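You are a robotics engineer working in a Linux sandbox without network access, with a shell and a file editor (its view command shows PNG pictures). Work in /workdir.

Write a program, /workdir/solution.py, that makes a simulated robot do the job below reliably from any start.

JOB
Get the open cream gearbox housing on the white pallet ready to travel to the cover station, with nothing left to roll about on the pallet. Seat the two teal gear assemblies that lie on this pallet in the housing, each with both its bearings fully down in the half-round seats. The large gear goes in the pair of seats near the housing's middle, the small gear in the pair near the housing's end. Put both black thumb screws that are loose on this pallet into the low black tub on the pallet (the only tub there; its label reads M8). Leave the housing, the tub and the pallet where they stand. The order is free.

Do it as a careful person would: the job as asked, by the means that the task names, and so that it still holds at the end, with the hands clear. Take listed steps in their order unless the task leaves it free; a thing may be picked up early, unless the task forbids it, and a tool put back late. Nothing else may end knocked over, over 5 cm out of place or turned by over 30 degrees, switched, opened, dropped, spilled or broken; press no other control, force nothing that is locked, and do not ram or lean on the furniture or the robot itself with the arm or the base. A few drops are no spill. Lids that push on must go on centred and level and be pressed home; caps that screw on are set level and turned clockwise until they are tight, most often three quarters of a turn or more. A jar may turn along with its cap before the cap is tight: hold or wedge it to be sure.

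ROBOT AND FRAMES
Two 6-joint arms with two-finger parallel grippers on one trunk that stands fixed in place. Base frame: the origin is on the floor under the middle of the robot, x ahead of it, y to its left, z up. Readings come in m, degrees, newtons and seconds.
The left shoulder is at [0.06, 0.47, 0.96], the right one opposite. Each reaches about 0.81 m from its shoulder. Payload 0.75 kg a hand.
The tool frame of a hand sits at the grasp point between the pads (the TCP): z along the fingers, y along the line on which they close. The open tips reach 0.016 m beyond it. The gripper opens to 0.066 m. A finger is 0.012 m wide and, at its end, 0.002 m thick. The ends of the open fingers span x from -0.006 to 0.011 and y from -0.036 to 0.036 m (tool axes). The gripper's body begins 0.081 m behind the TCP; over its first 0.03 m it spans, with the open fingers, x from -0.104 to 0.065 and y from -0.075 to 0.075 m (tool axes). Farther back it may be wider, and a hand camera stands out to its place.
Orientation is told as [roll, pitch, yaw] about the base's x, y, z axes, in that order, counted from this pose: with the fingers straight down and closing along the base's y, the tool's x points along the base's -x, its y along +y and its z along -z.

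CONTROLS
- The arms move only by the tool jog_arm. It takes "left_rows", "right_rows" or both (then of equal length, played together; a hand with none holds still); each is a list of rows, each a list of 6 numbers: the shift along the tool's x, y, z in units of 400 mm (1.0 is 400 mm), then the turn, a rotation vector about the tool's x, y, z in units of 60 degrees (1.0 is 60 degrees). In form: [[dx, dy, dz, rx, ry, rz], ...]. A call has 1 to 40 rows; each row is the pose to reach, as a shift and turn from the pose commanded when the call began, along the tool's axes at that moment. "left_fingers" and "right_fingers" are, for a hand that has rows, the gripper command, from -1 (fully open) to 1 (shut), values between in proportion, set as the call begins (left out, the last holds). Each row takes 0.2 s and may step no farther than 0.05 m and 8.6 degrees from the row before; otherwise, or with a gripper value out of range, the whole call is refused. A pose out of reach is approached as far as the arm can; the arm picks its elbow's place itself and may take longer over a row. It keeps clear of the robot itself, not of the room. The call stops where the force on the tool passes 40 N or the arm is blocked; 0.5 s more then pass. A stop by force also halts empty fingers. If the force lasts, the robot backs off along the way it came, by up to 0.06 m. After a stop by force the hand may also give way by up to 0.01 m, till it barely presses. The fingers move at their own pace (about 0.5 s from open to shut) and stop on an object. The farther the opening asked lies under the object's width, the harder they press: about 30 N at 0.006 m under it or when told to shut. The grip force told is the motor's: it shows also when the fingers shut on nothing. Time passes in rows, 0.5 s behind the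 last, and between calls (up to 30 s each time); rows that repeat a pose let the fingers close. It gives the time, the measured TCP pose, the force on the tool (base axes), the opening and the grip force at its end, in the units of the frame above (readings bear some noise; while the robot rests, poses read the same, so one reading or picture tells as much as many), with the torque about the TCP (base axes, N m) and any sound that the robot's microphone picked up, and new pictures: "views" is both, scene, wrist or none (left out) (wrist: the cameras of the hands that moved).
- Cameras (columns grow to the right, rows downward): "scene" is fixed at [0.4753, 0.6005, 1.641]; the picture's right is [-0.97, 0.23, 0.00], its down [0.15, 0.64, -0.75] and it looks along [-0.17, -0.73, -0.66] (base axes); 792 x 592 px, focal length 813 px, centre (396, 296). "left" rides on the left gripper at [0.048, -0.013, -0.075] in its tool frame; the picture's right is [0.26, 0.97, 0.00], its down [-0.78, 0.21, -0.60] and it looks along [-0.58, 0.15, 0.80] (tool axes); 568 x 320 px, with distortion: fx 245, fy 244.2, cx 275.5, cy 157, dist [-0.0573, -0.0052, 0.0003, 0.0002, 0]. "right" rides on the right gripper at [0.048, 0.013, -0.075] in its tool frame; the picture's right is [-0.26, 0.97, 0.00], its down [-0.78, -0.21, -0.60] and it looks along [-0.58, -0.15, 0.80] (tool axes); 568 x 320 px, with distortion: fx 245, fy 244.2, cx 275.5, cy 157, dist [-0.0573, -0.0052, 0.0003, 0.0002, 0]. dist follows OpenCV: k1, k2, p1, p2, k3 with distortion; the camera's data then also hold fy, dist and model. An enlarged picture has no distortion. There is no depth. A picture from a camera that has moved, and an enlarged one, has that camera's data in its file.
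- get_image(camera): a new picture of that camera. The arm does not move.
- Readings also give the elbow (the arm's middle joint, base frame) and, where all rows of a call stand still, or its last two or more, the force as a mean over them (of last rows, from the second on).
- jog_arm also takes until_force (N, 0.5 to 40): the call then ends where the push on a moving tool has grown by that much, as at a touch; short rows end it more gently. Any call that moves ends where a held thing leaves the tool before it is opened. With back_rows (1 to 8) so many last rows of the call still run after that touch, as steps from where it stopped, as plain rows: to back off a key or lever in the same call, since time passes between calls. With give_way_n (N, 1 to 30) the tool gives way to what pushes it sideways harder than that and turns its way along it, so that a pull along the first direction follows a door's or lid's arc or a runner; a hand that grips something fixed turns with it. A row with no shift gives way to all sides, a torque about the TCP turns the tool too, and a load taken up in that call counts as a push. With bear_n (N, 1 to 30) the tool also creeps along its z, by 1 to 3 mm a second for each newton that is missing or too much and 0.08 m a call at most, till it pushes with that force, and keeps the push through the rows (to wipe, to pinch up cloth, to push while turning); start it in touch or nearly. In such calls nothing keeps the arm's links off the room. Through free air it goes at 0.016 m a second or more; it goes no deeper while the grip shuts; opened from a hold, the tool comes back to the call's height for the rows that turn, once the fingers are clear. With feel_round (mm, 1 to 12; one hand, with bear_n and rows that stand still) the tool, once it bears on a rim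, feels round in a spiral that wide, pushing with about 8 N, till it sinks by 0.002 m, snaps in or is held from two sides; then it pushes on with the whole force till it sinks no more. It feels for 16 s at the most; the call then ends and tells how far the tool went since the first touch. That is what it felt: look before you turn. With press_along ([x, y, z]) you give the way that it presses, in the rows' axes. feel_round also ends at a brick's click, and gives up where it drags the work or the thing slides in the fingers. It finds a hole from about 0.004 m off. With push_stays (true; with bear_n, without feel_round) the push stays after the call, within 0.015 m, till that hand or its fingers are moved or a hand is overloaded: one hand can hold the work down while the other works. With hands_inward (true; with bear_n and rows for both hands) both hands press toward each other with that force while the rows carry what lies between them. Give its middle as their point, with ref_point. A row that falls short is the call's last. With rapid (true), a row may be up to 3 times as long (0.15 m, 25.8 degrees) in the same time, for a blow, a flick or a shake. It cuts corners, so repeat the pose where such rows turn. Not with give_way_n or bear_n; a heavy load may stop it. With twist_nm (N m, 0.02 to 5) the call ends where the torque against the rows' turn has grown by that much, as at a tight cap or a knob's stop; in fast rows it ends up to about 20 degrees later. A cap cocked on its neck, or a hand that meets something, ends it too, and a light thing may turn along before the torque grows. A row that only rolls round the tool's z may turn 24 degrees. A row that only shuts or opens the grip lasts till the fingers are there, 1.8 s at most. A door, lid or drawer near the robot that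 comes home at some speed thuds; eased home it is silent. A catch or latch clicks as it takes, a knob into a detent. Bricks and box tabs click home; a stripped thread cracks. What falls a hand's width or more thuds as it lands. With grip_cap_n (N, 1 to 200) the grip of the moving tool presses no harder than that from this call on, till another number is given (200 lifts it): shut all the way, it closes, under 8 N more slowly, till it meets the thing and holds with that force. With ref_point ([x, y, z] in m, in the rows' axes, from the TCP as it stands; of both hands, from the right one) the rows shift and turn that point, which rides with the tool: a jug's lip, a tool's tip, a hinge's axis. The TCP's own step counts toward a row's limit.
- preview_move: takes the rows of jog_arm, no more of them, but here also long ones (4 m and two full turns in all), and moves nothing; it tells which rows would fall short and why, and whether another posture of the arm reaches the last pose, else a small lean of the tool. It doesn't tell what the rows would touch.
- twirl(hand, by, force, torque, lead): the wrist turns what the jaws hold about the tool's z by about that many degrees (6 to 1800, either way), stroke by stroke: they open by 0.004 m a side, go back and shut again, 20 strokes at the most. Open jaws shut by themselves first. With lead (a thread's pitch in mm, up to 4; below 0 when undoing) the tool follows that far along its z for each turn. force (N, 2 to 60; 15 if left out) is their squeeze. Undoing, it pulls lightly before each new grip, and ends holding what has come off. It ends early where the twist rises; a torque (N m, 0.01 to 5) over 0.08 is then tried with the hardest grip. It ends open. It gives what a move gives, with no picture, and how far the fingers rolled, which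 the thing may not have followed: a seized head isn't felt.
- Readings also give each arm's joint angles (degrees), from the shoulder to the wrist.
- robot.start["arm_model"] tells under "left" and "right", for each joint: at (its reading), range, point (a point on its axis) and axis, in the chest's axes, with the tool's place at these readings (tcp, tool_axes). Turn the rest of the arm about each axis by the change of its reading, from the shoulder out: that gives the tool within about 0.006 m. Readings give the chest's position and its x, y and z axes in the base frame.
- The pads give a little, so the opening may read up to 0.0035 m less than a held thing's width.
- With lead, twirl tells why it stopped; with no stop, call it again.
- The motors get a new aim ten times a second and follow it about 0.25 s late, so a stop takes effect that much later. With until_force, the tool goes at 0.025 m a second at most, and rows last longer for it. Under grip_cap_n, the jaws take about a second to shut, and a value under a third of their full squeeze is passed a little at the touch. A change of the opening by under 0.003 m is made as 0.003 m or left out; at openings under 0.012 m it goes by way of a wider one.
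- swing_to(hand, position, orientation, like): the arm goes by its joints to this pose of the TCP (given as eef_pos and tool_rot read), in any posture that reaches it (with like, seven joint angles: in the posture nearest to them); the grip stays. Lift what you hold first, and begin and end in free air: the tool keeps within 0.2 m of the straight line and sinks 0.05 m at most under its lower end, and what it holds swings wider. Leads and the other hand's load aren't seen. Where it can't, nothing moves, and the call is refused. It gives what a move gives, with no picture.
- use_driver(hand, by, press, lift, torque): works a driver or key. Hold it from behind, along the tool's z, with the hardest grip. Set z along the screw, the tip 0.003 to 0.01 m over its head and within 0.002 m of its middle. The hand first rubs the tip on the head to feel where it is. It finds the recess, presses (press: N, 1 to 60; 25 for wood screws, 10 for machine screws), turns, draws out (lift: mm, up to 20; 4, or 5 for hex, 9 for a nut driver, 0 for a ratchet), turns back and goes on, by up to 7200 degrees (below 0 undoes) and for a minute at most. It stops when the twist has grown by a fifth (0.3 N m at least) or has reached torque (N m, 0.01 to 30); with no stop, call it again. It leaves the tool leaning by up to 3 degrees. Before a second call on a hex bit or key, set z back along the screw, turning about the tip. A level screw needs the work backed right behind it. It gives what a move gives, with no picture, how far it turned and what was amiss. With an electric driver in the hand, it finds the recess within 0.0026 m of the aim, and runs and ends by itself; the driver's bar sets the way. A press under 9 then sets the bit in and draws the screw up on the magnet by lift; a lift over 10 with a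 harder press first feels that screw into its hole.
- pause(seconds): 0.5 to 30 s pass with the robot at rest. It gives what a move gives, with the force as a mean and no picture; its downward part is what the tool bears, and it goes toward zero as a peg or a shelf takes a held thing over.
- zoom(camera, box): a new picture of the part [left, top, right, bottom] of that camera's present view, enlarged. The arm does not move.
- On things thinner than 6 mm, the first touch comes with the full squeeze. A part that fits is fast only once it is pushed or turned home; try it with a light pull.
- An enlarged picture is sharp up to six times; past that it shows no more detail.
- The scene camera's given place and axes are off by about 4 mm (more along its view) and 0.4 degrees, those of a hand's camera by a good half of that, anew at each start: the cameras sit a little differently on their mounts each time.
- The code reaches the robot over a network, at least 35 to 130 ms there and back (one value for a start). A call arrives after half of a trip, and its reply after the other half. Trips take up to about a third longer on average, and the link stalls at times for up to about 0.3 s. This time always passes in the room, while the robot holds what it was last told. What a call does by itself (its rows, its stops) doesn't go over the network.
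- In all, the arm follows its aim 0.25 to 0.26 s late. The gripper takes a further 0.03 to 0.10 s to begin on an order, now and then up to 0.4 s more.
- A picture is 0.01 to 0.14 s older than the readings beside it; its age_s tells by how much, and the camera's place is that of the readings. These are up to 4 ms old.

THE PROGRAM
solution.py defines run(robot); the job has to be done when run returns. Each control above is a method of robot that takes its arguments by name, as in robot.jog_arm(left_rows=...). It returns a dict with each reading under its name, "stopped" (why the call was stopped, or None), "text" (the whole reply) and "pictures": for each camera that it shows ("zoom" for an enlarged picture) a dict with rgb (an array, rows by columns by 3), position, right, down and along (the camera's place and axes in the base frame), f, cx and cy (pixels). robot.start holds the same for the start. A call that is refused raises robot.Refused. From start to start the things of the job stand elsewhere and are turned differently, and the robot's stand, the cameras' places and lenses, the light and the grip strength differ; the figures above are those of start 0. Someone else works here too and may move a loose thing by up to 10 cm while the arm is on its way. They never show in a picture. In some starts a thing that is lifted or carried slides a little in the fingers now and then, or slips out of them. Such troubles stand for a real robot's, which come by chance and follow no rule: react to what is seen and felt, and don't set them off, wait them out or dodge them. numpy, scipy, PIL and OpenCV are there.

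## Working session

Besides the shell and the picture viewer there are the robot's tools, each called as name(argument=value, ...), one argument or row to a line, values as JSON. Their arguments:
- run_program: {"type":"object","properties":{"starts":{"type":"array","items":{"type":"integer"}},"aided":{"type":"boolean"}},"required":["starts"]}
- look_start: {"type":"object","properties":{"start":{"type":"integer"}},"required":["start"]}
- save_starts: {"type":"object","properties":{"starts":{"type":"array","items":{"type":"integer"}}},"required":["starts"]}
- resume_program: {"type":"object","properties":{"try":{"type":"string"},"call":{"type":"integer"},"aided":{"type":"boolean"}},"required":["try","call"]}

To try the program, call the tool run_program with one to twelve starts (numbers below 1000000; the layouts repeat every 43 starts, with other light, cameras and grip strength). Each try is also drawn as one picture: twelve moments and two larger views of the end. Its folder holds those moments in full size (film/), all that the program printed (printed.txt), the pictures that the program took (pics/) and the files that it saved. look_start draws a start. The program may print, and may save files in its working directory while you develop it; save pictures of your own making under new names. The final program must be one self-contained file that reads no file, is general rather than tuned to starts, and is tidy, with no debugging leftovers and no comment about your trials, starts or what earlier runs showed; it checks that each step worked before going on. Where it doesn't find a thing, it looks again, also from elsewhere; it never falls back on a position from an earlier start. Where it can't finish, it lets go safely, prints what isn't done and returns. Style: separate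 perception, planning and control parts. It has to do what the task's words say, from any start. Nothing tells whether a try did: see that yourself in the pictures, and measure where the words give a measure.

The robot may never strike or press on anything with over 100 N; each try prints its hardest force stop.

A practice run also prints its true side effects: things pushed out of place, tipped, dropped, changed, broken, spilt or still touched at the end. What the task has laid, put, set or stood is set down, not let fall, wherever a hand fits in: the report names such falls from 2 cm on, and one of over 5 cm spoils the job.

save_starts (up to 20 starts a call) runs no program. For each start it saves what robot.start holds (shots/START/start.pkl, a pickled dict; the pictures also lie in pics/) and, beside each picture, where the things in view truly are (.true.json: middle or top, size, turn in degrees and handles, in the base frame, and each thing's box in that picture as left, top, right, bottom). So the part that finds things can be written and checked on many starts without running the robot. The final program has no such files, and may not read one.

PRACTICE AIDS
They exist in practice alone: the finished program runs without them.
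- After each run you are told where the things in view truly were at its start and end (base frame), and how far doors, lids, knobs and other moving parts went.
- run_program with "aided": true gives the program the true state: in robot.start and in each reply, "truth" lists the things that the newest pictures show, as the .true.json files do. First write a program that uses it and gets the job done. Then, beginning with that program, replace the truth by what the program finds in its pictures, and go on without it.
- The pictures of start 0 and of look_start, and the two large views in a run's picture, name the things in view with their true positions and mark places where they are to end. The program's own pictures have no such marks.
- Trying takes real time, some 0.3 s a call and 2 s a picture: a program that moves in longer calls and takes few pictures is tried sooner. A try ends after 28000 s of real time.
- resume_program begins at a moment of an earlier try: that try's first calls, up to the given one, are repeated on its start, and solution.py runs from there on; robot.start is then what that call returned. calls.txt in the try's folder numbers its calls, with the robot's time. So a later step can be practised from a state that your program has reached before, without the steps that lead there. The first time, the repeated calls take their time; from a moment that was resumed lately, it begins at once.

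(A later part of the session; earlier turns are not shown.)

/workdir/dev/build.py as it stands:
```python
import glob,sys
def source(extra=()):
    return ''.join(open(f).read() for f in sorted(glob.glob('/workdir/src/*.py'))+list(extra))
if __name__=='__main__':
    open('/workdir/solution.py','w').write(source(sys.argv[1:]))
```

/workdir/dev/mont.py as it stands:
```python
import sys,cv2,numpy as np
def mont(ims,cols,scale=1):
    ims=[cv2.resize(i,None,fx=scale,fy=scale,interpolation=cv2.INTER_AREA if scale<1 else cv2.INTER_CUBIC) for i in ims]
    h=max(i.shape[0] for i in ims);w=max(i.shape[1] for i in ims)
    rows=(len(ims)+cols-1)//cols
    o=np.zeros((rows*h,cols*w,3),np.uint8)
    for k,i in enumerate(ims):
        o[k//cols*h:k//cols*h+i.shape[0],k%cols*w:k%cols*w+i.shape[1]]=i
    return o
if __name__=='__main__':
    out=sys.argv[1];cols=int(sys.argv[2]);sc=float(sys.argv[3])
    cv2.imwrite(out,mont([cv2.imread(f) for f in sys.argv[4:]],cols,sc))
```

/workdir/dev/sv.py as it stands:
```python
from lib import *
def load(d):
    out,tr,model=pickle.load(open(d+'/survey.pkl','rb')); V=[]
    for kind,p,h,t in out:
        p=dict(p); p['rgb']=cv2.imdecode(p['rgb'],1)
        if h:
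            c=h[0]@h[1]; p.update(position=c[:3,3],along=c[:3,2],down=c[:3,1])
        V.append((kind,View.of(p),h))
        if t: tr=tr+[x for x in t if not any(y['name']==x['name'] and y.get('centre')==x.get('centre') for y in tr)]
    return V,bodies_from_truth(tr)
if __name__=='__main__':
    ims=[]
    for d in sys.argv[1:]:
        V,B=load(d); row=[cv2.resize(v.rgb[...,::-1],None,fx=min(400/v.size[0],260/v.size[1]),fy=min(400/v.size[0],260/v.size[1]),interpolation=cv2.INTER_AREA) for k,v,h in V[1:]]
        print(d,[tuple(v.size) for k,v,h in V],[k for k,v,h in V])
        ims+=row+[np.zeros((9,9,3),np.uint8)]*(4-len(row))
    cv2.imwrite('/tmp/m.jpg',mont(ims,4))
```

```bash
cd /workdir && cat src/d_planning.py; cat dev/log.py
```

```text
# ======================================================================================
# Planning
# ======================================================================================

DOWN = np.diag([-1.0, 1.0, -1.0])  # the tool's axes with the fingers straight down
CAMERA = np.array([48, 0, -75]) * MM  # about where a hand's camera sits in the tool frame
EASY_REACH = 28 * MM  # with this much reach to spare the arm moves freely
RELAY_COST = 12.0  # what it counts against a plan to hand a thing on by setting it down
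SETBACK_COST = 4.0  # and to try again what has failed before


def penalty(spare, scale):
    """A cost that is 1 where what is to spare equals the scale, and endless where nothing is."""
    return np.where(spare > 0, (scale / np.maximum(spare, 1e-9)) ** 2, np.inf)


class Arm:
    """An arm with its elbow up and a ball wrist. Poses are true ones, unless named reported."""

    def __init__(self, name, model, chest):
        point = np.array(model["point"])
        self.name, self.offset = name, HandOffset(self.jacobian)
        self.shoulder = chest + point[1]
        self.upper, self.fore = norm(point[3] - point[1]), norm(point[5] - point[3])
        self.hand = norm(np.array(model["tcp"]) - point[5])
        self.pitch_limit, self.roll_limit = model["range"][5][1] * DEG, model["range"][6][1] * DEG
        self.setbacks = collections.Counter()  # how often this arm has failed with each shape

    def to_wrist(self, reported):
        return reported[..., :3, 3] - self.hand * reported[..., :3, 2] - self.shoulder

    def links(self, reported):
        """The upper arm and the forearm as vectors, and the axes of the elbow and of the wrist's pitch."""
        line = self.to_wrist(reported)
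        length, line = np.minimum(norm(line), self.upper + self.fore - 2 * MM), unit(line)
        hinge = unit(np.cross(Z, line))
        along = (self.upper ** 2 + length ** 2 - self.fore ** 2) / (2 * length)
        upper = times(along, line) + times(np.sqrt(np.maximum(self.upper ** 2 - along ** 2, 0)), np.cross(line, hinge))
        fore = times(length, line) - upper
        return upper, fore, hinge, unit(np.cross(fore, reported[..., :3, 2]))

    def jacobian(self, reported):
        upper, fore, hinge, pitch_axis = self.links(reported)
        hand = self.hand * reported[..., :3, 2]
        axes = np.stack(np.broadcast_arrays(Z, hinge, hinge, unit(fore), pitch_axis, unit(hand)), axis=-1)
        levers = np.stack([upper + fore + hand] * 2 + [fore + hand] + [hand] * 3, axis=-1)
        return np.concatenate([np.cross(axes, levers, axis=-2), axes], axis=-2)

    def turns(self, start, end):
        """The turns of the joints between two reported poses that lie close together."""
        change = difference(start, end)
        return np.linalg.solve(self.jacobian(changed(start, change / 2)), change)

    def after(self, start, turns):
        """The reported pose after small turns of the joints."""
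        return changed(start, self.jacobian(changed(start, self.jacobian(start) @ turns / 2)) @ turns)

    def spare(self, tool):
        """How much farther the arm could stretch."""
        return self.upper + self.fore - norm(self.to_wrist(self.offset.reported(tool)))

    def strain(self, tool):
        """A cost that grows without bound as the arm nears its reach or a joint its end."""
        reported = self.offset.reported(tool)
        _, fore, hinge, pitch_axis = self.links(reported)
        twist, pitch, roll = np.arccos(np.clip([dot(hinge, pitch_axis), dot(unit(fore), reported[..., :3, 2]),
                                                dot(pitch_axis, reported[..., :3, 1])], -1, 1))
        spare_angle = np.minimum.reduce([self.pitch_limit - pitch, pitch - 10 * DEG, self.roll_limit - roll, 120 * DEG - twist])
        return penalty(self.upper + self.fore - norm(self.to_wrist(reported)) - 4 * MM, 20 * MM) + penalty(spare_angle - 2 * DEG, 8 * DEG)

    def within_reach(self, tool, spare=9 * MM):
        """The pose, drawn level towards the shoulder if it is too far out."""
        line = self.to_wrist(self.offset.reported(tool))
        level = line * (1, 1, 0)
        limit = np.sqrt(np.maximum((self.upper + self.fore - spare) ** 2 - line[..., 2] ** 2, 0.01))
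        return shifted(tool, -times(np.maximum(norm(level) - limit, 0), unit(level)))

    def heading(self, position):
        return np.arctan2(position[..., 1] - self.shoulder[1], position[..., 0] - self.shoulder[0])

    def posed(self, position, lean=(0, 0, 0), twist=0.0):
        """The tool pointing down, twisted away from the arm's own plane, then leant by a rotation vector."""
        return pose_of(position, rotation(lean) @ rotation(times(self.heading(position) + twist, Z)) @ DOWN)

    def attitude(self, tool):
        """The position, the lean and the twist of a pose, as posed takes them."""
        lean = turn_onto(-Z, tool[:3, 2])
        twist = yaw_of(rotation(-self.heading(tool[:3, 3]) * Z) @ rotation(-lean) @ tool[:3, :3] @ DOWN)
        return np.concatenate([tool[:3, 3], lean, [twist]])

    def glide(self, start, end, step):
        """Poses along a straight line, turning the way that keeps the last joint off its ends."""
        first, last = self.attitude(start), self.attitude(end)
        length = max(norm((last - first)[:3]), 0.25 * norm((last - first)[3:]))
        path = np.linspace(first, last, 2 + int(length / step))[1:]
        spare = np.clip(min(self.spare(start), self.spare(end)), 7 * MM, EASY_REACH) - MM
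        return list(self.within_reach(self.posed(path[:, :3], path[:, 3:6], path[:, 6]), spare)[:-1]) + [end]

    def raised(self, tool, rise):
        """The pose higher up, and drawn in as it rises if it is near full stretch."""
        if rise <= 0:
            return tool
        return self.within_reach(shifted(tool, rise * Z), np.clip(self.spare(tool) + 0.3 * (rise - 30 * MM), 9 * MM, EASY_REACH))


def clearance(points, bodies, enough=40 * MM):
    """The least room between the points and the bodies or the pallet."""
    room = min(enough, points[:, 2].min() - PALLET_TOP)
    for body in bodies:
        near = points[norm(points - body.position) < body.shape.radius + room]
        if len(near) and room > 0:
            room = min(room, body.distance(near).min())
    return room


def backed(tool, distance):
    return shifted(tool, -distance * tool[:3, 2])


def sights(arm, lens, bulk, tools, targets, things):
    """For each pose of the hand, which target points its camera sees; none where the pose is cramped."""
    seen = np.zeros((len(tools), len(targets)), bool)
    for index in np.flatnonzero(arm.strain(tools) < 3):
        tool = tools[index]
        if clearance(apply(tool, bulk.points), things) > 22 * MM:
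            seen[index] = in_sight(lens.at(tool @ lens.pose), targets, bulk.screens(tool) + things)
    return seen


def plan_viewpoints(arm, lens, bulk, near, bodies, things):
    """Poses above the given one and turned like it, those first from which the camera sees most of the bodies."""
    shifts = np.stack(grid(np.arange(-100, 101, 50), np.arange(-100, 101, 50), (70, 120)), axis=1) * MM
    tools = arm.within_reach(shifted(near, shifts), EASY_REACH + 6 * MM)
    eye = apply(near, CAMERA) + 0.1 * Z
    targets = [apply(body.pose, body.shape.edges(apply(inverse(body.pose), eye)).point[::2]) for body in bodies]
    seen = sights(arm, lens, bulk, tools, np.vstack(targets), things)
    counts = [part.sum(axis=1) for part in np.split(seen, np.cumsum([len(points) for points in targets])[:-1], axis=1)]
    worth = np.prod(counts, axis=0) ** (1 / len(bodies)) / (1 + (norm(tools[:, :3, 3] - near[:3, 3]) / 0.17) ** 2)
    return [tools[index] for index in np.argsort(-worth) if worth[index] > 0]


def plan_vantage(arm, lens, middle, spots, weights, things):
    """A pose high over the pallet from which the camera sees spots of the greatest weight, and that weight."""
    x, y, twist = grid(np.arange(-240, 61, 60) * MM, np.arange(-180, 181, 90) * MM, np.array([-50, 0, 50]) * DEG)
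    tools = arm.within_reach(arm.posed(middle + np.stack([x, y, np.full_like(x, 0.17)], axis=1), twist=twist), 1.5 * EASY_REACH)
    nearness = np.minimum(1, 0.3 / norm(spots - apply(tools, CAMERA)[:, None]))
    worth = (sights(arm, lens, Bulk(FULL_GAP), tools, spots, things) * nearness) @ weights
    return tools[np.argmax(worth)], worth.max()


def plan_route(arm, start, goal, points, obstacles, lowest=0.0, margin=25 * MM):
    """Corners of the lowest path up, across and down on which the points, given in the tool frame, stay clear."""
    ends = [(end[:3, 3], clearance(apply(end, points), obstacles)) for end in (start, goal)]
    best, most = None, -np.inf
    for height in max(lowest, min(start[2, 3], goal[2, 3])) + np.arange(0, 0.22, 15 * MM):
        corners = [arm.raised(end, height - end[2, 3]) for end in (start, goal)] + [goal]
        spare = np.inf
        for pose in itertools.chain(*(arm.glide(a, b, 12 * MM) for a, b in zip([start] + corners, corners))):
            wanted = min([margin] + [room + 0.15 * norm(pose[:3, 3] - position) - 2 * MM for position, room in ends])
            spare = min(spare, clearance(apply(pose, points), obstacles) - wanted)
            if spare <= most:
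                break
        else:
            best, most = corners, spare
            if spare >= 0:
                break
    return best


class Grip:
    """A tool pose for taking or leaving a body, with the body's pose in the shut hand."""

    def __init__(self, tool, hold, opening, cost):
        self.tool, self.hold, self.opening, self.cost = tool, hold, opening, cost


def best_grip(arm, tools, holds, openings, costs, obstacles, headroom=0.0, load=None, wanted_room=7 * MM):
    """The cheapest of these grips, counting the arm's strain, the camera's slant and the room left."""
    strain = arm.strain(tools)
    if headroom:
        strain = np.maximum(strain, 0.5 * arm.strain(shifted(tools, headroom * Z)))
    costs = costs + strain + 2 * (1 + rotate(tools[:, :3, :3], unit(TIPS - CAMERA))[:, 2])
    holds, openings = np.broadcast_to(holds, tools.shape), np.broadcast_to(openings, costs.shape)
    points = {opening: Bulk(opening).points for opening in set(openings)}
    best, least = None, 60.0
    for index in np.argsort(costs):
        if costs[index] >= least:
            break
        tool, room = tools[index], np.inf
        checks = [(0, finger_points(openings[index]))] + [(back, points[openings[index]]) for back in (0, 20 * MM, 45 * MM)]
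        for back, some in checks + ([] if load is None else [(0, load)]):
            room = min(room, clearance(apply(backed(tool, back), some), obstacles) + (5 * MM if some is load else back / 10))
            cost = costs[index] + penalty(room, wanted_room)
            if cost >= least:
                break
        else:
            best, least = Grip(tool, holds[index], openings[index], cost), cost
    return best


def turning_cost(tools, present):
    """A cost for turning the hand away from the way it points now."""
    if present is None:
        return 0.0
    return 10 * (3 - np.einsum("nij,ij->n", tools[:, :3, :3], present[:3, :3]))


def plan_gear_grip(arm, gear, obstacles, present=None):
    """A grip on the two faces of the wheel, with the hand leant about the shaft.

    A swivelled hand reaches farther; the gear then turns on the spot as the fingers shut.
    """
    side, lean, follow, swivel = grid((1, -1), np.arange(-66, 67, 3) * DEG, (0.3, 0.65, 1.0), np.arange(-32, 33, 4) * DEG)
    shape, shaft = gear.shape, gear.pose[:3, 0]
    up = unit(Z - shaft[2] * shaft)
    axes = axes_from(rotation(times(lean, shaft)) @ -up, times(side, shaft))
    lever = rotation(times(follow * lean, shaft)) @ up * min(shape.hub_radius + 9 * MM, shape.wheel_radius - 7.5 * MM)
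    square = pose_of(gear.position + lever - axes @ TIPS, axes)
    tools = turned(square, times(swivel, Z), gear.position + lever)
    costs = (swivel / (12 * DEG)) ** 2 + 0.5 * (norm(lever[:, :2]) / (15 * MM)) ** 2 + 0.3 * (1 - follow) ** 2
    openings = np.where(np.abs(swivel) > 2 * DEG, FULL_GAP, 52 * MM)
    return best_grip(arm, tools, inverse(square) @ gear.pose, openings, costs + turning_cost(tools, present), obstacles,
                     headroom=28 * MM * (gear.position[2] > PALLET_TOP + 60 * MM))


def plan_rest(arm, shape, hold, place, obstacles, present=None):
    """A tool pose that brings a held thing to a place, rolled about its axis, and a gear either end first."""
    end, roll = grid((0, np.pi) if shape in GEARS else (0,), np.arange(0, 360, 3) * DEG)
    tools = place @ pose_of(axes=rotation(times(end, Z)) @ rotation(times(roll, X))) @ inverse(hold)
    tools = tools[tools[:, 2, 2] < -0.35]
    costs = 0.8 * (norm((apply(tools, TIPS) - place[:3, 3])[:, :2]) / (15 * MM)) ** 2 + turning_cost(tools, present)
    return best_grip(arm, tools, hold, shape.grip_width + 12 * MM, costs, obstacles, headroom=28 * MM)


def plan_screw_grip(arm, screw, obstacles, present=None):
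    """A grip across the knob, with the line between the fingers level."""
    axis = screw.pose[:3, 0]
    headings = np.arange(0, 360, 10) * DEG if abs(axis[2]) > 0.8 else np.arctan2(axis[0], -axis[1]) + np.array([0, np.pi])
    heading, lean, openings = grid(headings, np.arange(-65, 66, 5) * DEG, (46 * MM, 34 * MM))
    closing = rotation(times(heading, Z)) @ X
    axes = axes_from(rotation(times(lean, closing)) @ -Z, closing)
    tips = screw.position + 6 * MM * axes[:, :, 2]
    tips[:, 2] = np.maximum(tips[:, 2], PALLET_TOP + (3 + 5 * np.abs(np.sin(lean))) * MM)
    tools = pose_of(tips - axes @ TIPS, axes)
    costs = 0.3 * lean ** 2 + 0.6 * (openings < 40 * MM) + turning_cost(tools, present)
    return best_grip(arm, tools, inverse(tools) @ screw.pose, openings, costs, obstacles)


def plan_drop(arm, hold, spots, obstacles, present=None):
    """A tool pose that brings a held screw as low over one of the spots as the hand has room for."""
    way, lean, flip, spot, lift = grid(np.arange(-45, 46, 15) * DEG, np.arange(0, 67, 6) * DEG, (1, -1),
                                       range(len(spots)), np.arange(3, 35, 6) * MM)
    closing = rotation(times(arm.heading(spots.mean(axis=0)) + way, Z)) @ Y
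    axes = axes_from(rotation(times(-lean, closing)) @ -Z, times(flip, closing))
    screw = apply(hold, SCREW.surface)
    lowest = (axes[:, 2] @ np.vstack([screw[::3], TIPS + 5 * MM * X, TIPS - 5 * MM * X]).T).min(axis=1)
    tools = pose_of(spots[spot] - (axes @ hold[:3, 3]) * (1, 1, 0) + times(lift - lowest, Z), axes)
    fall = apply(tools, apply(hold, -8 * MM * X))[:, 2] - spots[spot, 2] - 8 * MM
    costs = (fall / (18 * MM)) ** 2 + penalty(44 * MM - fall, 4 * MM) + 0.2 * lean ** 2 + turning_cost(tools, present)
    return best_grip(arm, tools, hold, 28 * MM, costs, obstacles, headroom=15 * MM, load=screw, wanted_room=11 * MM)


def plan_grip(arm, body, obstacles, present=None):
    return (plan_screw_grip if body.shape is SCREW else plan_gear_grip)(arm, body, obstacles, present)


class Berth:
    """A pose for a thing to rest in, given in the frame of the body that the hand sights it by."""

    def __init__(self, anchor, local):
        self.anchor, self.local = anchor, local

    @property
    def pose(self):
        return self.anchor.pose @ self.local

    def plan(self, arm, shape, hold, obstacles, present=None):
        return plan_rest(arm, shape, hold, self.pose, obstacles, present)

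    def misses(self, body):
        """Where two points on a thing's axis, a gear's bearings, are from where they would be in the berth."""
        ends = np.outer((-1, 1), body.shape.span * X)
        points = apply(inverse(self.pose) @ body.pose, ends)
        return (points - ends * np.sign(points[1, 0] - points[0, 0])) @ self.pose[:3, :3].T

    def holds(self, body, aside=5 * MM, above=4 * MM):
        misses = self.misses(body)
        return bool(np.all(norm(misses[:, :2]) < aside) and np.all(np.abs(misses[:, 2]) < above))


class Floor:
    """The floor of the tub, as a place for screws."""
    SPOTS = np.stack(grid(np.arange(-45, 46, 15) * MM, np.arange(-26, 27, 13) * MM, [TUB.floor]), axis=1)

    def __init__(self, tub):
        self.anchor = tub

    def plan(self, arm, shape, hold, obstacles, present=None):
        return plan_drop(arm, hold, apply(self.anchor.pose, self.SPOTS), obstacles, present)


def seat_of(housing, shape):
    return Berth(housing, pose_of(HOUSING.seat(shape.name)))


def berth_at(pose, anchor):
    return Berth(anchor, inverse(anchor.pose) @ pose)


def screw_stands(pallet, anchor, things):
    """Berths for a screw standing on the pallet, clear of the things."""
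    spots = apply(pallet.pose, PALLET.spots(25 * MM, 20 * MM))
    room = np.min([body.distance(spots + rise * Z) for body in things for rise in (10 * MM, 45 * MM, 70 * MM)], axis=0)
    return [berth_at(shifted(SCREW.rests[0], spot * (1, 1, 0)), anchor) for spot in spots[room > 24 * MM]]


class Transfer:
    """One arm taking a body to a place."""

    def __init__(self, arm, body, place, obstacles):
        self.arm, self.body, self.place = arm, body, place
        grip = plan_grip(arm, body, obstacles)
        self.rest = grip and place.plan(arm, body.shape, grip.hold, obstacles)
        self.cost = grip.cost + self.rest.cost + SETBACK_COST * arm.setbacks[body.shape] ** 2 if self.rest else np.inf


def plan_transfer(arms, body, place, stopovers, obstacles):
    """The next transfer on the body's cheapest way to the place, if need be by a stopover for the other arm."""
    best = min((Transfer(arm, body, place, obstacles) for arm in arms), key=lambda transfer: transfer.cost)
    for (first, second), stopover in itertools.product(itertools.permutations(arms), stopovers):
        if best.cost < RELAY_COST + 4:
            break
        transfer = Transfer(first, body, stopover, obstacles)
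        transfer.cost += RELAY_COST
        if transfer.cost < best.cost:
            transfer.cost += Transfer(second, Body(body.shape, stopover.pose), place, obstacles).cost
            best = min(best, transfer, key=lambda transfer: transfer.cost)
    return best


def plan_seating(arms, housing, gears, things):
    """The next transfer for each loose gear; its cost counts what seating the other one after it will take."""
    transfers = []
    for gear in gears:
        seat, others = seat_of(housing, gear.shape), [body for body in things if body is not gear]
        stopovers = [seat_of(housing, LARGE_GEAR)] if gear.shape is SMALL_GEAR else []
        stopovers = [stopover for stopover in stopovers if not any(stopover.holds(body, 30 * MM, 40 * MM) for body in things if body.shape in GEARS)]
        transfers.append(plan_transfer(arms, gear, seat, stopovers, others))
        for later in gears:
            if later is not gear:
                obstacles = [body for body in others if body is not later] + [Body(gear.shape, seat.pose)]
                transfers[-1].cost += min(plan_transfer(arms, later, seat_of(housing, later.shape), [], obstacles).cost, 200)
    return transfers


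# ---------------- dev logging
import pickle, time
np.set_printoptions(precision=1,suppress=True,linewidth=200)
S6=np.array([1000]*3+[1/DEG]*3); REC=[]; MOVES=[]; ST={'n':0,'truth':{},'t':0,'calls':0,'pic':0}
def P(*a):
    with open('log.txt','a') as f: print(*a,file=f)
_print=print
def print(*a,**k):
    _print(*a,**k)
    if 'file' not in k: P('!!',*a)
def _wrap(cls,name,after=None,before=None):
    f=getattr(cls,name)
    def g(self,*a,**k):
        b=before(self,*a,**k) if before else None
        r=f(self,*a,**k)
        if after: after(self,r,b,*a,**k)
        return r
    setattr(cls,name,g)
def _rd(self,r,b,reply):
    ST['t']=reply['time_s']; ST['reply']=reply; ST['calls']+=1
    if reply.get('stopped'): P('  STOP',reply['stopped'][:110],'spare %.0f'%(1000*self.arm.spare(self.tool)) if hasattr(self,'reported') else '')
_wrap(Hand,'_read',_rd)
def _mv(self,r,b,poses,opening):
    MOVES.append((self.name,b[0],self.arm.offset.reported(poses[-1]),self.reported,b[1],self.aim,self.friction.learnt.copy(),len(poses),self.load and self.load.shape.name,r))
    P('  mv%3d'%len(poses),'miss',-self.miss(poses[-1])*1000,'%.1fdeg'%(norm(difference(self.tool,poses[-1])[3:])/DEG),'|F|%2.0f'%norm(np.array(ST['reply'][self.name+'_ft_force'])),'sp%.0f'%(1000*self.arm.spare(self.tool)),'gap %.1f'%(self.gap*1000))
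_wrap(Hand,'_follow',_mv,lambda self,*a:(self.reported,self.aim))
def _st(self,r,b,goal,tol,*a):
    if min(tol)<3: P('  settled',-self.miss(goal)*1000,tol)
_wrap(Hand,'settle',_st)
def _vw(self,r,b): ST['view']=r; ST['fits']=[]
_wrap(Hand,'view',_vw)
_conv=convincing
def convincing(fit,body,cov):
    r=_conv(fit,body,cov)
    if fit is not None and 'fits' in ST: ST['fits'].append((body,fit,r,difference(body.pose,fit.pose)))
    return r
def annotate(v,bodies,screens,text,scale=1.5):
    im=cv2.resize(v.rgb[...,::-1],None,fx=scale,fy=scale)
    for b in bodies:
        e=visible_edges(v,b,screens+[o for o in bodies if o is not b])
        if len(e):
            px,n,off,st=match_edges(v,b.pose,e,2)
            for p,o,t in zip(px,off,st):
                if abs(p).max()<5000: cv2.circle(im,tuple(int(x) for x in ((p+.5)*scale-.5)*16),16,(0,200,0) if t>.25 and abs(o)<1 else (0,0,255),-1,cv2.LINE_AA,4)
    cv2.putText(im,'%d %s'%(ST['n'],text),(4,18),0,.6,(0,255,255),2); cv2.imwrite('v%02d.jpg'%ST['n'],im); ST['n']+=1
def _lk(self,seen,b,hand,*a,**k):
    v=ST['view']; last={}
    for body,fit,ok,d in ST['fits']:
        key=body if body in self.world.things else 'load'
        if key!='load' or key not in last or (ok,fit.evidence)>(last[key][2],last[key][1].evidence): last[key]=(body,fit,ok,d)
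        ST['swung']=sum(b not in self.world.things for b,*_ in ST['fits'])>1
    msg=' | '.join('%s%s%s %.2f/%d %s'%('' if ok else '-','*'*(key=='load')*(1+ST['swung']),body.shape.name[:5],fit.share,fit.count,d[:3]*1000) for key,(body,fit,ok,d) in last.items())
    tr=''
    if hand.load and hand.load.shape in GEARS and ST.get('truth'):
        T={x.shape:x for x in _bodies(ST['truth'])}
        if HOUSING in T: ST['H']=T[HOUSING]
        if hand.load.shape in T and 'H' in ST: tr='err %s'%((apply(inverse(self.world.one(HOUSING).pose),hand.held.position)-apply(inverse(T.get(HOUSING,ST['H']).pose),T[hand.load.shape].position))*1000)
    P('look',ST['n'],'t%.0f'%ST['t'],msg,' off',difference(hand.reported,hand.tool)*S6,tr,'%.1fs'%(time.process_time()-b))
    REC.append(dict(n=ST['n'],hand=hand.name,reported=hand.reported,gap=hand.gap,offset=hand.arm.offset.values.copy(),cov=self.world.belief.covariance[self.world.belief.slot(hand.arm.offset)][:,self.world.belief.slot(hand.arm.offset)],
        load=hand.load and (hand.load.shape.name,hand.load.pose),things=[(t.shape.name,t.pose,t in seen) for t in self.world.things],cam=v.pose,rgb=cv2.imencode('.png',v.rgb)[1],focal=v.focal,centre=v.centre))
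    annotate(v,self.world.things+([hand.held] if hand.load else []),Bulk(hand.gap).screens(hand.tool),ST.get('step',''))
_wrap(Job,'look',_lk,lambda *a,**k:time.process_time())
def _step(name):
    def f(self,hand,what,*a):
        ST['step']=name+' '+(hand.load or what).shape.name; P('==',ST['step'],hand.name,'t%.0f'%ST['t'])
    _wrap(Job,name,None,f)
for _n in('take','put','set_down','put_back'): _step(_n)
def _pr(self,g,b,hand,place,*a):
    P('  rest %.1f'%g.cost,hand.arm.attitude(g.tool)[3:]/DEG,(g.tool@g.hold)[:3,3]*1000,'sp%.0f'%(1000*hand.arm.spare(g.tool)),place.misses(hand.held).ravel()*1000 if isinstance(place,Berth) else '')
_wrap(Job,'plan_rest',_pr)
def _hl(self,r,b,body,aside=.005,above=.004):
    m=self.misses(body)
    if abs(m).max()<.04 and aside<.02: P('  bearings',body.shape.name[:5],m.ravel()*1000,r)
_wrap(Berth,'holds',_hl)
def _fd(self,r,b,view,screens,shape,fallen=False):
    R=ST.pop('found',[]); P('find',shape.name,'fallen'*fallen,r,' '.join('%.2f/%d'%(f.share,f.count) for _,f in R[:3]),self.things[-1].position*1000 if r else '','%.1fs'%(time.process_time()-b))
_wrap(World,'find',_fd,lambda *a,**k:time.process_time())
_search=search
def search(*a):
    ST['found']=_search(*a); return ST['found']
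def _sv(self,r,b): ST['scene']=r; ST['fits']=[]
_wrap(Job,'scene_view',_sv)
def _scene_log(self):
    v=ST.pop('scene',None)
    if v is None: return
    last={body:(fit,ok,d) for body,fit,ok,d in ST['fits']}
    P('scene',ST['n'],'t%.0f'%ST['t'],' | '.join('%s%s %.2f/%d %s'%('' if ok else '-',body.shape.name[:5],fit.share,fit.count,d[:3]*1000) for body,(fit,ok,d) in last.items()),'missing',[s.name for s in self.world.missing()])
    annotate(v,self.world.things+[self.world.pallet]*0,[],'scene',1)
_wrap(Job,'look_around',None,lambda self,*a:(_scene_log(self),ST.update(step='around')))
_wrap(Job,'take_stock',lambda self,r,b:_scene_log(self))
_run=run
def run(robot):
    z=robot.zoom
    def zoom(**k):
        r=z(**k); ST['truth']=r.get('truth'); return r
    robot.zoom=zoom
    try: _run(robot)
    finally:
        pickle.dump((REC,MOVES),open('rec.pkl','wb')); P('end t%.0f calls %d cpu %.0f'%(ST['t'],ST['calls'],time.process_time()))
```

```bash
cd /workdir && sed -n 1,140p runs/015_start2/log.txt | cut -c1-230
```

```text
  mv 11 miss [ 2.7  2.4 -1.9] 0.5deg |F|12 sp185 gap 66.0
  mv 23 miss [ 0.6 -1.3 -0.7] 0.9deg |F|12 sp184 gap 66.0
find housing  True 0.94/518 0.43/238 0.36/196 [495.7 -38.2 998. ] 0.9s
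find tub  False 0.64/65 0.60/60 0.60/44  2.5s
find large gear  True 0.77/252 0.77/251 0.66/215 [675.8  99.6 965.9] 2.5s
find small gear  True 0.81/287 0.69/247 0.45/157 [524.9 125.3 943.8] 1.4s
find thumb screw  True 0.94/78 0.69/60 0.74/31 [428.4 105.3 948.5] 0.7s
find thumb screw  False 0.69/60 0.74/31 0.73/8  0.6s
scene 0 t8 housi 0.95/522 [ 1.6 -2.5 -2.9] missing ['tub', 'thumb screw']
look 1 t8   off [0. 0. 0. 0. 0. 0.]  0.1s
look 2 t8   off [0. 0. 0. 0. 0. 0.]  0.1s
  mv 23 miss [ 1.4 -2.4  1.3] 0.2deg |F|28 sp41 gap 66.0
look 3 t26 housi 0.94/309 [-7.4 10.8  5.7] | -large 0.00/0 [-97.4  13.5 -71.4] | thumb 0.85/74 [0.2 0.9 0.7]  off [-0.1 -6.9  0.  -2.1  0.4 -2.4]  0.2s
find tub  False 0.00/0 0.04/1 0.41/9  1.7s
find thumb screw  False 0.69/41 0.66/39 0.62/38  0.6s
  mv  7 miss [ 1.8  1.5 -0.1] 0.3deg |F| 4 sp40 gap 66.0
look 4 t32 housi 0.97/336 [ 0.1  0.1 -0.1]  off [-1.7 -6.7 -0.  -2.   0.9 -2.4]  0.1s
find tub  False 0.59/41 0.59/41 0.17/3  1.4s
find thumb screw  False 0.00/0 0.00/0 0.00/0  0.5s
  mv 21 miss [ 1.1 -4.3 -2.6] 1.4deg |F| 6 sp184 gap 66.0
  mv 22 miss [ 0.5  0.6 -3.4] 1.0deg |F|25 sp42 gap 66.0
look 5 t48 housi 0.98/124 [-0.1  2.4  6.5] | large 0.77/118 [0.3 0.1 0.2] | small 0.91/288 [-3.5 -2.1  3.7] | thumb 0.95/79 [-0.3 -0.4  0. ]  off [ 0.9 -0.6 -0.2  2.1 -0.1  0.2]  0.5s
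find tub  False 0.58/7 0.56/5 0.00/0  1.2s
find thumb screw  False 0.00/0 0.00/0 0.00/0  0.5s
  mv 22 miss [ 0.2 -0.8 -7.3] 1.1deg |F| 6 sp44 gap 66.0
look 6 t57 housi 0.96/43 [-0.  -0.4 -0.1] | large 0.60/124 [ 0.  -0.5  1.4] | small 0.76/222 [ 1.5 -1.4 -0.6] | thumb 0.87/60 [ 0.1 -0.6 -0.7]  off [-0.1  0.3 -0.2  2.1 -0.6  0.5]  0.4s
find tub  False 0.69/47 0.69/47 0.71/36  1.4s
find thumb screw  False 1.00/18 1.00/13 1.00/13  0.5s
find thumb screw fallen False 0.76/45 0.67/38 0.00/0  1.9s
  mv 25 miss [ 1.2 -1.3 -1.6] 0.5deg |F|11 sp189 gap 66.0
  mv 21 miss [ 0.1 -1.2  1.4] 0.6deg |F|29 sp40 gap 66.0
look 7 t75 housi 0.97/337 [-0.2 -0.2 -0.1]  off [-3.1 -4.   0.3 -2.1  0.9 -2.2]  0.1s
find tub  False 0.67/48 0.06/1 0.28/11  1.3s
find thumb screw  False 0.00/0 0.00/0 0.00/0  0.5s
find thumb screw fallen False 0.55/46 0.53/42 0.53/26  1.8s
  mv 22 miss [ 0.2 -2.   1.5] 0.5deg |F|28 sp41 gap 66.0
look 8 t85 housi 0.95/366 [-0.6  1.  -0.2] | thumb 0.82/27 [-0.3  0.5  0.7]  off [ 0.2 -6.   0.6 -2.4 -0.1 -2.3]  0.1s
find tub  False 0.55/41 0.54/44 0.54/41  1.5s
find thumb screw  True 0.89/65 0.00/0 0.00/0 [ 388.6 -151.6  948.4] 0.5s
  mv 25 miss [ 1.2 -3.  -0.3] 1.2deg |F|12 sp183 gap 66.0
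== take small gear left t94
  mv 27 miss [-2.3  1.6  2.8] 1.0deg |F|18 sp54 gap 51.9
look 9 t101 large 0.72/44 [0.2 0.7 0.1] | small 0.84/275 [ 0.6 -0.7  1.4] | thumb 0.92/73 [ 0.4 -0.5 -0.7]  off [-3.8 -2.2 -5.1  2.2  0.5 -0.6]  0.3s
  mv  7 miss [ 1.5  0.  -3.3] 0.5deg |F|19 sp56 gap 51.9
look 10 t103 large 0.84/37 [0.3 0.2 0.2] | small 0.86/230 [-0.2  0.1 -0. ] | thumb 0.94/78 [-0.6 -0.2 -0.5]  off [-4.1 -2.5 -5.   2.2  0.6 -0.8]  0.3s
  mv  4 miss [ 0.4 -1.6 -1.9] 0.1deg |F| 7 sp61 gap 51.9
  mv  1 miss [ 0.6  0.2 -1.1] 0.1deg |F| 7 sp62 gap 51.9
  settled [ 0.6  0.2 -1.1] (2, 2, 2.5)
look 11 t106 small 0.90/220 [-0.   0.1  0.2] | thumb 0.96/79 [-0.7 -0.2 -0.4]  off [-4.2 -2.7 -5.1  2.1  0.6 -1. ]  0.3s
  settled [ 1.3  0.5 -0.8] (2.5, 2.5, 3)
look 12 t108 *small 0.87/195 [ 0.  -0.7 -0.4] | thumb 0.95/78 [-0.4 -0.2 -0.3]  off [-4.  -2.6 -5.   2.1  0.6 -1. ] err [ 1.3 -0.3  0.3] 0.2s
  mv  4 miss [-0.6  1.4 -6.3] 0.9deg |F|12 sp52 gap 26.7
  mv  1 miss [-0.6  0.1 -3.4] 0.5deg |F|11 sp51 gap 26.7
look 13 t111 *small 0.84/189 [ 0.  -0.1  0.1] | large 0.89/49 [0.7 0.4 2.9] | thumb 0.94/61 [-1.1 -0.2 -1.1]  off [-3.5 -2.5 -5.3  2.1  0.8 -0.9] err [ 1.5 -0.2  0.1] 0.3s
== put small gear left t111
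  rest 1.6 [-49.   -0.1   0.  137.7] [491.1 -29.2 998.1] sp38 [ 30.8 154.5 -28.7  30.8 153.9 -29.7]
  mv  9 miss [-2.3 -1.1 -1.6] 0.8deg |F| 9 sp34 gap 26.7
look 14 t114 *small 0.77/173 [ 0.  -0.5 -0.7] | housi 0.81/185 [ 0.2  0.2 -0.1] | -thumb 0.61/46 [-0.9  0.3  0.5]  off [-5.2 -4.1 -7.2  2.1  0.5 -0.9] err [ 1.  -1.4 -0.8] 0.3s
== set_down small gear left t114
  rest 1.6 [-50.9  -0.8   0.  138. ] [491.2 -29.3 998.1] sp44 [ 4.1 54.8 68.4  4.1 53.6 67.9]
  mv  9 miss [-2.3 -1.3 -6.2] 0.9deg |F|29 sp29 gap 26.7
look 15 t117 *small 0.79/177 [ 0.  0. -0.] | housi 0.94/158 [-0.2 -0.2 -0.4] | thumb 0.88/43 [-1.   0.3  0.7]  off [-6.3 -3.8 -7.1  2.1  0.1 -0.9] err [ 0.5 -1.4 -0.4] 0.3s
  rest 1.6 [-49.6  -0.9   0.  137.8] [491.4 -28.8 997.9] sp41 [-1.5 -0.7 35.2 -1.5 -0.9 34.1]
  mv  1 miss [-0.7 -1.3 -2.7] 0.2deg |F|22 sp29 gap 26.7
  settled [-0.7 -1.2 -1.6] (0.8, 2, 3)
  mv 20 miss [-0.7  0.5 -3.1] 0.4deg |F|19 sp38 gap 26.7
look 16 t123 *small 0.83/188 [0.  0.1 0. ] | housi 0.86/132 [0.1 0.1 0.4] | thumb 1.00/32 [-0.3 -0.4  0.1]  off [-6.8 -3.9 -7.2  1.9  0.1 -1.1] err [-0.3 -0.7 -1.2] 0.3s
  bearings small [-0.3  0.4  6.5 -0.3  1.1  7. ] True
  mv  1 miss [-0.4 -1.3  4.9] 0.4deg |F|21 sp40 gap 26.7
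  mv  1 miss [-1.3 -1.1 -1.5] 0.4deg |F| 5 sp40 gap 26.7
  settled [-1.6 -0.9 -0.3] (2, 2, 2.5)
look 17 t125 *small 0.77/174 [ 0.   0.1 -0.1] | housi 0.93/132 [-0.3  0.3  0.1] | thumb 1.00/27 [-0.2  0.  -0. ]  off [-6.8 -3.9 -7.1  1.9  0.1 -1.1] err [ 0.1 -0.  -1.2] 0.4s
  bearings small [-0.9 -0.8 -1.1 -0.9 -0.3  0.6] True
  mv  2 miss [-0.4 -0.9  2. ] 0.4deg |F|12 sp35 gap 38.7
  mv  6 miss [ 0.5 -1.3  2.5] 0.4deg |F|30 sp37 gap 38.7
look 18 t130 housi 0.92/304 [ 0.7 -0.4 -0.2] | thumb 0.67/47 [-0.  -0.1 -0.1] | small 0.78/180 [-0.1  0.  -1.6]  off [-6.6 -3.4 -7.1  1.9  0.2 -1. ]  0.5s
  mv  6 miss [-2.1 -2.5  0.3] 0.3deg |F|32 sp34 gap 65.7
look 19 t133 housi 0.90/385 [-0.3 -0.1 -0.1] | thumb 0.67/56 [-0.1 -0.  -0.1] | small 0.72/127 [0.2 0.  0.3]  off [-6.1 -2.9 -7.2  1.9  0.  -0.8]  0.3s
  mv 32 miss [ 1.4 -1.4 -1.3] 1.1deg |F| 8 sp188 gap 65.7
find tub  False 0.67/68 0.68/42 0.65/43  2.0s
scene 20 t142 housi 0.94/457 [-0.1  0.1  0. ] | large 0.79/258 [-0.4 -0.2 -0.1] | thumb 0.88/73 [ 0.5 -0.1 -0.1] | thumb 0.74/64 [ 0.6  0.1 -0. ] | small 0.75/195 [ 0.8 -0.2  0.2] missing ['tub']
look 21 t142   off [-3.3  1.7  0.6  0.8  2.1  0.6]  0.0s
look 22 t142   off [-6.7  1.1  0.8 -0.2  2.2 -2.2]  0.1s
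  mv 23 miss [-1.   0.   0.7] 0.7deg |F|23 sp41 gap 66.0
look 23 t153 housi 0.96/270 [ 0.4 -0.5  0.2] | thumb 0.87/76 [-0.3  0.4  0.4] | -thumb 0.66/38 [-0.5  0.6  0.1] | small 0.84/163 [-0.   1.1  0.9]  off [-2.2 -5.4  0.3 -2.3  0.6 -2.3]  0.4s
find tub  False 0.93/14 0.70/7 0.00/0  1.6s
  mv 23 miss [ 0.5 -1.4  0.8] 1.4deg |F|13 sp183 gap 66.0
  mv 22 miss [-2.  -1.8 -0.5] 0.6deg |F|25 sp42 gap 65.7
look 24 t170 housi 0.98/185 [0.3 1.8 0.4] | large 0.71/83 [0.2 0.4 0.2] | thumb 0.92/76 [-0.3 -0.4 -0.1] | thumb 0.84/54 [-0.8  0.2  0.9] | -small 0.58/29 [-0.  -0.1  0.2]  off [-1.2 -2.3 -0.9  2.2 -0.3  0.5]  0.6s
find tub  False 0.50/22 0.00/0 0.00/0  1.1s
  mv 22 miss [ 1.  -3.4  1. ] 1.2deg |F| 9 sp186 gap 65.7
  mv 22 miss [-1.4 -0.8  0.8] 0.7deg |F|28 sp41 gap 66.0
look 25 t185 housi 0.96/82 [-0.3 -0.5  0.1] | thumb 0.97/36 [-0.6  0.8  0.3]  off [-2.5 -4.7 -0.1 -2.2  1.  -2.2]  0.1s
find tub  False 0.93/37 0.78/28 0.75/27  2.0s
  mv 12 miss [ 0.2 -1.7  0.7] 0.8deg |F|27 sp41 gap 66.0
look 26 t191 housi 0.96/229 [-0.1  0.6 -0.5] | thumb 0.98/53 [ 0.2 -0.3 -0.2]  off [-0.4 -6.   0.6 -2.3  0.4 -2.3]  0.1s
find tub  False 0.76/39 0.57/58 0.47/15  1.8s
  mv 24 miss [ 2.4 -2.5 -1.6] 1.4deg |F|11 sp184 gap 66.0
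  mv 24 miss [-0.7 -1.2 -3.7] 0.5deg |F|22 sp44 gap 65.7
look 27 t207 -housi 0.60/18 [-0.2  0.2 -0. ] | large 0.69/149 [ 0.4 -0.9  0.9] | thumb 0.90/60 [ 0.3 -0.1 -0.5]  off [-1.1 -0.1 -0.9  2.2 -0.7  0.5]  0.3s
find tub  False 0.73/48 0.69/50 0.69/50  1.3s
  mv 24 miss [ 0.  -3.2 -0.7] 1.4deg |F|11 sp187 gap 65.7
  mv 21 miss [ 0.8 -0.5  0.7] 0.7deg |F| 4 sp39 gap 66.0
look 28 t222 housi 0.98/287 [ 0.2 -0.2  0.4] | small 0.90/123 [-0.2  0.7  0.6]  off [-3.3 -4.7  0.4 -2.2  1.  -2.3]  0.3s
find tub  False 0.62/43 0.11/2 0.20/4  1.7s
== take small gear right t222
  mv 40 miss [-0.2  1.2 -3.7] 0.5deg |F|13 sp56 gap 51.9
look 29 t234 housi 0.97/309 [0.5 0.  0.8] | small 0.89/271 [-0.4  0.1  0.4]  off [-4.6 -3.2 -5.4 -2.1  1.9 -0.1]  0.3s
  mv  6 miss [-1.   0.4  1. ] 0.4deg |F|19 sp54 gap 51.9
look 30 t237 housi 0.93/208 [-0.2 -0.2 -0.4] | small 0.86/230 [-0.4 -0.5  0.2]  off [-4.5 -3.  -5.3 -2.   1.8 -0.1]  0.3s
  mv  4 miss [-2.1  0.8  0.2] 0.4deg |F|19 sp53 gap 51.9
  mv  1 miss [-0.1  1.1  2.3] 0.3deg |F| 8 sp53 gap 51.9
  settled [-0.1  1.1  2.3] (2, 2, 2.5)
look 31 t240 housi 0.98/168 [-0.  -0.2 -0. ] | small 0.87/211 [0.1 0.1 0.3]  off [-4.6 -2.7 -5.4 -2.   1.8  0. ]  0.3s
  settled [-1.1  1.9  1.9] (2.5, 2.5, 3)
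look 32 t242 *small 0.89/176 [ 0.1 -0.7  0.1] | housi 1.00/138 [-0.2  0.  -0.1]  off [-4.5 -2.7 -5.3 -2.   1.8  0. ] err [ 0.3  0.9 -0.6] 0.3s
  mv  4 miss [-0.2 -0.9 -6.7] 1.2deg |F|31 sp41 gap 26.7
  mv  1 miss [-1.9  0.6 -0.9] 0.5deg |F|27 sp41 gap 26.7
look 33 t244 *small 0.88/174 [0.3 0.  0.1] | housi 0.98/153 [-0.6 -0.2  0.1] | -large 0.71/20 [-0.5  0.8  0.2] | thumb 0.97/30 [ 0.7  0.3 -0.1]  off [-3.7 -2.9 -5.7 -2.2  1.7 -0. ] err [-0.1 -0.4 -0.2] 0.5s
== put small gear right t244
  rest 0.4 [  37.     0.4   -0.  -129.8] [491.  -94.8 998. ] sp62 [-2.1 69.  24.  -2.1 69.3 23.4]
  mv 10 miss [ 1.2  0.8 -5.7] 0.8deg |F|14 sp33 gap 26.7
look 34 t248 *small 0.84/170 [-0.1 -0.1  0.2] | housi 0.88/200 [-0.3 -0.2 -0.2]  off [-2.3 -4.2 -5.1 -2.4  1.6 -0.7] err [-0.7 -0.5  0.5] 0.3s
== set_down small gear right t248
  rest 0.4 [  39.1    0.8   -0.  -129.8] [491.  -94.8 998. ] sp67 [-19.7  24.   64.6 -19.7  24.2  64.2]
  mv  7 miss [ 2.7  0.1 -6. ] 0.5deg |F|21 sp49 gap 26.7
look 35 t251 *small 0.81/161 [ 0.1 -0.1  0.1] | housi 0.82/186 [-0.2  0.   0.1]  off [-3.2 -3.5 -5.1 -2.2  1.8 -0.3] err [ 0.3 -0.8 -0.1] 0.3s
  rest 0.4 [  38.     0.3   -0.  -129.9] [491.  -94.8 998. ] sp65 [ 2.3  0.6 34.6  2.3  0.9 33.2]
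  mv  1 miss [1.4 0.4 1.4] 0.5deg |F|21 sp48 gap 26.7
  mv  1 miss [-0.9 -0.3  0.8] 0.2deg |F|15 sp48 gap 26.7
  settled [-0.8 -0.   1.1] (0.8, 2, 3)
  mv 23 miss [ 0.2  0.2 -5.7] 0.7deg |F|10 sp60 gap 26.7
look 36 t258 *small 0.88/177 [-0.4  0.  -0.1] | housi 0.96/197 [-0.6  0.5  0.1]  off [-3.3 -3.4 -4.8 -2.1  1.8 -0.2] err [-0.1 -0.1 -0. ] 0.3s
  bearings small [-0.1  0.2  4.  -0.1  0.6  3.9] True
  mv  1 miss [2.6 0.  2.2] 0.4deg |F|28 sp64 gap 26.7
  mv  1 miss [-2.1 -1.1  0.1] 0.3deg |F|11 sp65 gap 26.7
  settled [-2.  -1.   0.7] (2, 2, 2.5)
look 37 t260 *small 0.91/181 [-0.   0.1 -0.2] | housi 0.94/182 [-0.8 -0.3 -0. ]  off [-3.3 -3.3 -4.7 -2.1  1.8 -0.2] err [-0.1  0.3 -0. ] 0.3s
  bearings small [-2.1 -0.2  0.1 -2.1 -0.1 -0.1] True
  mv  2 miss [-0.5  0.1  2.9] 0.3deg |F| 9 sp58 gap 38.7
```

```bash
cd /workdir && python dev/mont.py /tmp/m.png 3 0.62 runs/015_start2/v00.jpg runs/015_start2/v03.jpg runs/015_start2/v04.jpg runs/015_start2/v06.jpg runs/015_start2/v07.jpg runs/015_start2/v25.jpg runs/015_start2/v26.jpg runs/015_start2/v27.jpg runs/015_start2/v28.jpg; ls runs/015_start2 | head; ls runs/015_start2/pics | head -20; cat dev/lib.py; cat dev/s2.py
```

```text
calls.txt
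film
film.png
log.txt
pics
printed.txt
rec.pkl
solution.py
v00.jpg
v01.jpg
000_left.json
000_left.png
000_right.json
000_right.png
000_scene.json
000_scene.png
004_scene.json
004_scene.png
005_scene.json
005_scene.png
006_zoom.json
006_zoom.png
007_zoom.json
007_zoom.png
009_zoom.json
009_zoom.png
013_zoom.json
013_zoom.png
016_zoom.json
016_zoom.png
import build as _b, pickle, json, sys, time
open('/workdir/dev/_all.py','w').write(_b.source())
from _all import *
from mont import mont
np.set_printoptions(precision=2,suppress=True,linewidth=160)
def loadpic(p):
    c=json.load(open(p+'.json')); c={k:(np.array(v) if isinstance(v,list) else v) for k,v in c.items()}
    c['rgb']=cv2.imread(p+'.png')[...,::-1].copy(); return c
def canvas(view,s=1): return cv2.resize(view.rgb[...,::-1],None,fx=s,fy=s,interpolation=cv2.INTER_CUBIC)
def draw(im,view,body,others=(),col=None):
    s=im.shape[1]/view.size[0]
    e=visible_edges(view,body,list(others))
    if not len(e): return im
    px,n,off,st=match_edges(view,body.pose,e,2)
    for p,o,t in zip(px,off,st):
        if abs(p).max()<5000: cv2.circle(im,tuple(int(x) for x in ((p+.5)*s-.5)*16),16,col or ((0,200,0) if t>.25 and abs(o)<1 else (0,0,255)),-1,cv2.LINE_AA,4)
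    return im
def label(im,t,y=16): cv2.putText(im,t,(4,y),0,.5,(0,0,0),3); cv2.putText(im,t,(4,y),0,.5,(0,255,255),1); return im
UP=rotation(-90*DEG*Y)
def bodies_from_truth(things):
    B={'screws':[]}
    for t in things:
        n=t['name']
        if 'centre' not in t or t['centre'][1]<-.4 or 'yaw' not in t: continue
        c=np.array(t['centre']); y=t['yaw']*DEG
        if n=='gearbox housing': B['housing']=Body(HOUSING,flat_pose(c+[0,0,.039],y+np.pi))
        if n=='large gear assembly': B['large']=Body(LARGE_GEAR,flat_pose(c,y))
        if n=='small gear assembly': B['small']=Body(SMALL_GEAR,flat_pose(c,y+np.pi))
        if n=='parts tub': B['tub']=Body(TUB,flat_pose(c-[0,0,.026],y))
        if n=='thumb screw': B['screws'].append(Body(SCREW,pose_of(c+[0,0,.0115],UP)))
    return B
def allb(B): return [v for k,v in B.items() if k!='screws']+B['screws']
SH={s.name:s for s in(HOUSING,TUB,SCREW,*GEARS)}
def recview(r):
    c=r['cam']; v=View.of(dict(rgb=cv2.imdecode(r['rgb'],1),f=r['focal'],cx=r['centre'][0]+.5,cy=r['centre'][1]+.5,position=c[:3,3],along=c[:3,2],down=c[:3,1]))
    a=ARMS[r['hand']]; a.offset.values=r['offset']; tool=a.offset.true(r['reported'])
    B=[(Body(SH[n],p),s) for n,p,s in r['things']]
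    if r['load']: B.append((Body(SH[r['load'][0]],tool@r['load'][1]),True))
    return v,B,Bulk(r['gap']).screens(tool),tool
_st=pickle.load(open('/workdir/shots/4/start.pkl','rb')); ARMS={h:Arm(h,_st['arm_model'][h],np.array(_st['chest position'])) for h in('left','right')}
from sv import *
import _all, glob
VERB='-v' in sys.argv
def truths(B,shape): return [b for b in allb(B) if b.shape is shape]
SEARCH=search; CNT=itertools.count()
def test(d,force=False):
    V,B=load(d); W=World(); so=Offset(); A={h:Arm(h,_all_model[h],np.array([0,0,.96])) for h in('left','right')}
    for o in [so]+[a.offset for a in A.values()]: W.belief.add(o,o.PRIOR)
    def srch(view,shape,poses,reach,others,cov):
        R=SEARCH(view,shape,poses,reach,others,cov)
        if shape is PALLET: log.append('P%.2f/%d'%(R[0][1].share,R[0][1].count)); return R
        H=W.one(HOUSING); sh=(H.position-B['housing'].position) if H else 0; st=sf=False
        for body,fit in R:
            e=min(norm(fit.pose[:3,3]-sh-t.position) for t in truths(B,shape))*1000
            ok=shape is HOUSING or W.plausible(view,Body(shape,fit.pose),others); clear=fit.share>shape.least_share and fit.count>shape.least_count
            if (e<8 or shape is HOUSING) and not st: st=True; log.append('%s%s %.2f/%d'%(('' if clear else '-')+('' if ok else '?'),shape.name[:3],fit.share,fit.count))
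            elif e>15 and ok and not sf and fit.share>.45+.15*(shape not in GEARS) and shape is not HOUSING: sf=True; log.append('%sFALSE %s %.2f/%d z%.0f'%('!!'*int(clear),shape.name[:3],fit.share,fit.count,1000*(body.position[2]-.92)))
            if ok and shape is not HOUSING and ((e>15 and fit.share>.72 and fit.count>38 and (shape is SCREW or body is R[0][0])) or (e<8 and not clear and shape is SCREW and body is R[0][0])):
                c=view.project(fit.pose[:3,3]); h=max(28,1.3*view.focal*shape.radius/norm(view.eye-body.position)); k=130/h
                w=View(cv2.warpAffine(view.rgb,np.array([[k,0,130-k*c[0]],[0,k,130-k*c[1]]]),(260,260),flags=cv2.INTER_CUBIC),view.pose,view.focal*k,(view.centre-c)*k+130)
                im=canvas(w); ed=visible_edges(view,Body(shape,fit.pose),others); px,n,off,stg=match_edges(view,fit.pose,ed,2)
                for p,o,t in zip((px-c)*k+130,off,stg): cv2.circle(im,tuple(int(x) for x in p),1,(0,200,0) if t>.25 and abs(o)<1 else (0,0,255),-1)
                cv2.imwrite('/tmp/fp/%s_%d.png'%(d[-3:],next(CNT)),label(im,'%s %s %.2f/%d'%(d[-3:],'F' if e>15 else 'T',fit.share,fit.count)))
        return R
    _all.search=srch
    for k,(kind,v,h) in enumerate(V):
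        t0=time.time(); log=[]
        if h: v.mount(A[kind].offset,h[0],h[1]); scr=Bulk(h[2]).screens(A[kind].offset.true(h[0]))
        else: v.mount(so,v.pose,np.eye(4)); scr=[]
        if h and force:
            for b in W.all(SCREW): W.remove(b)
            keep={b:b.pose for b in W.things}; W.observe(v,scr)
            for s in (TUB,SMALL_GEAR): W.find(v,scr,s)
        (W.survey if k else W.locate)(v,scr)
        print(d[-7:] if k==0 else '       ',kind,'|'.join(log),'missing',[s.name[:5] for s in W.missing()],'%.0fs'%(time.time()-t0),flush=True)
        if not W.missing() and not force: break
    print('        err',' '.join('%s%s'%(b.shape.name[:3],np.round(1000*min((b.position-t.position for t in truths(B,b.shape)),key=norm)).astype(int)) for b in W.things))
_all_model=pickle.load(open('/workdir/shots/4/start.pkl','rb'))['arm_model']
if __name__=='__main__':
    for d in sys.argv[1:]:
        if d[0]!='-': test(d,'-f' in sys.argv)
```

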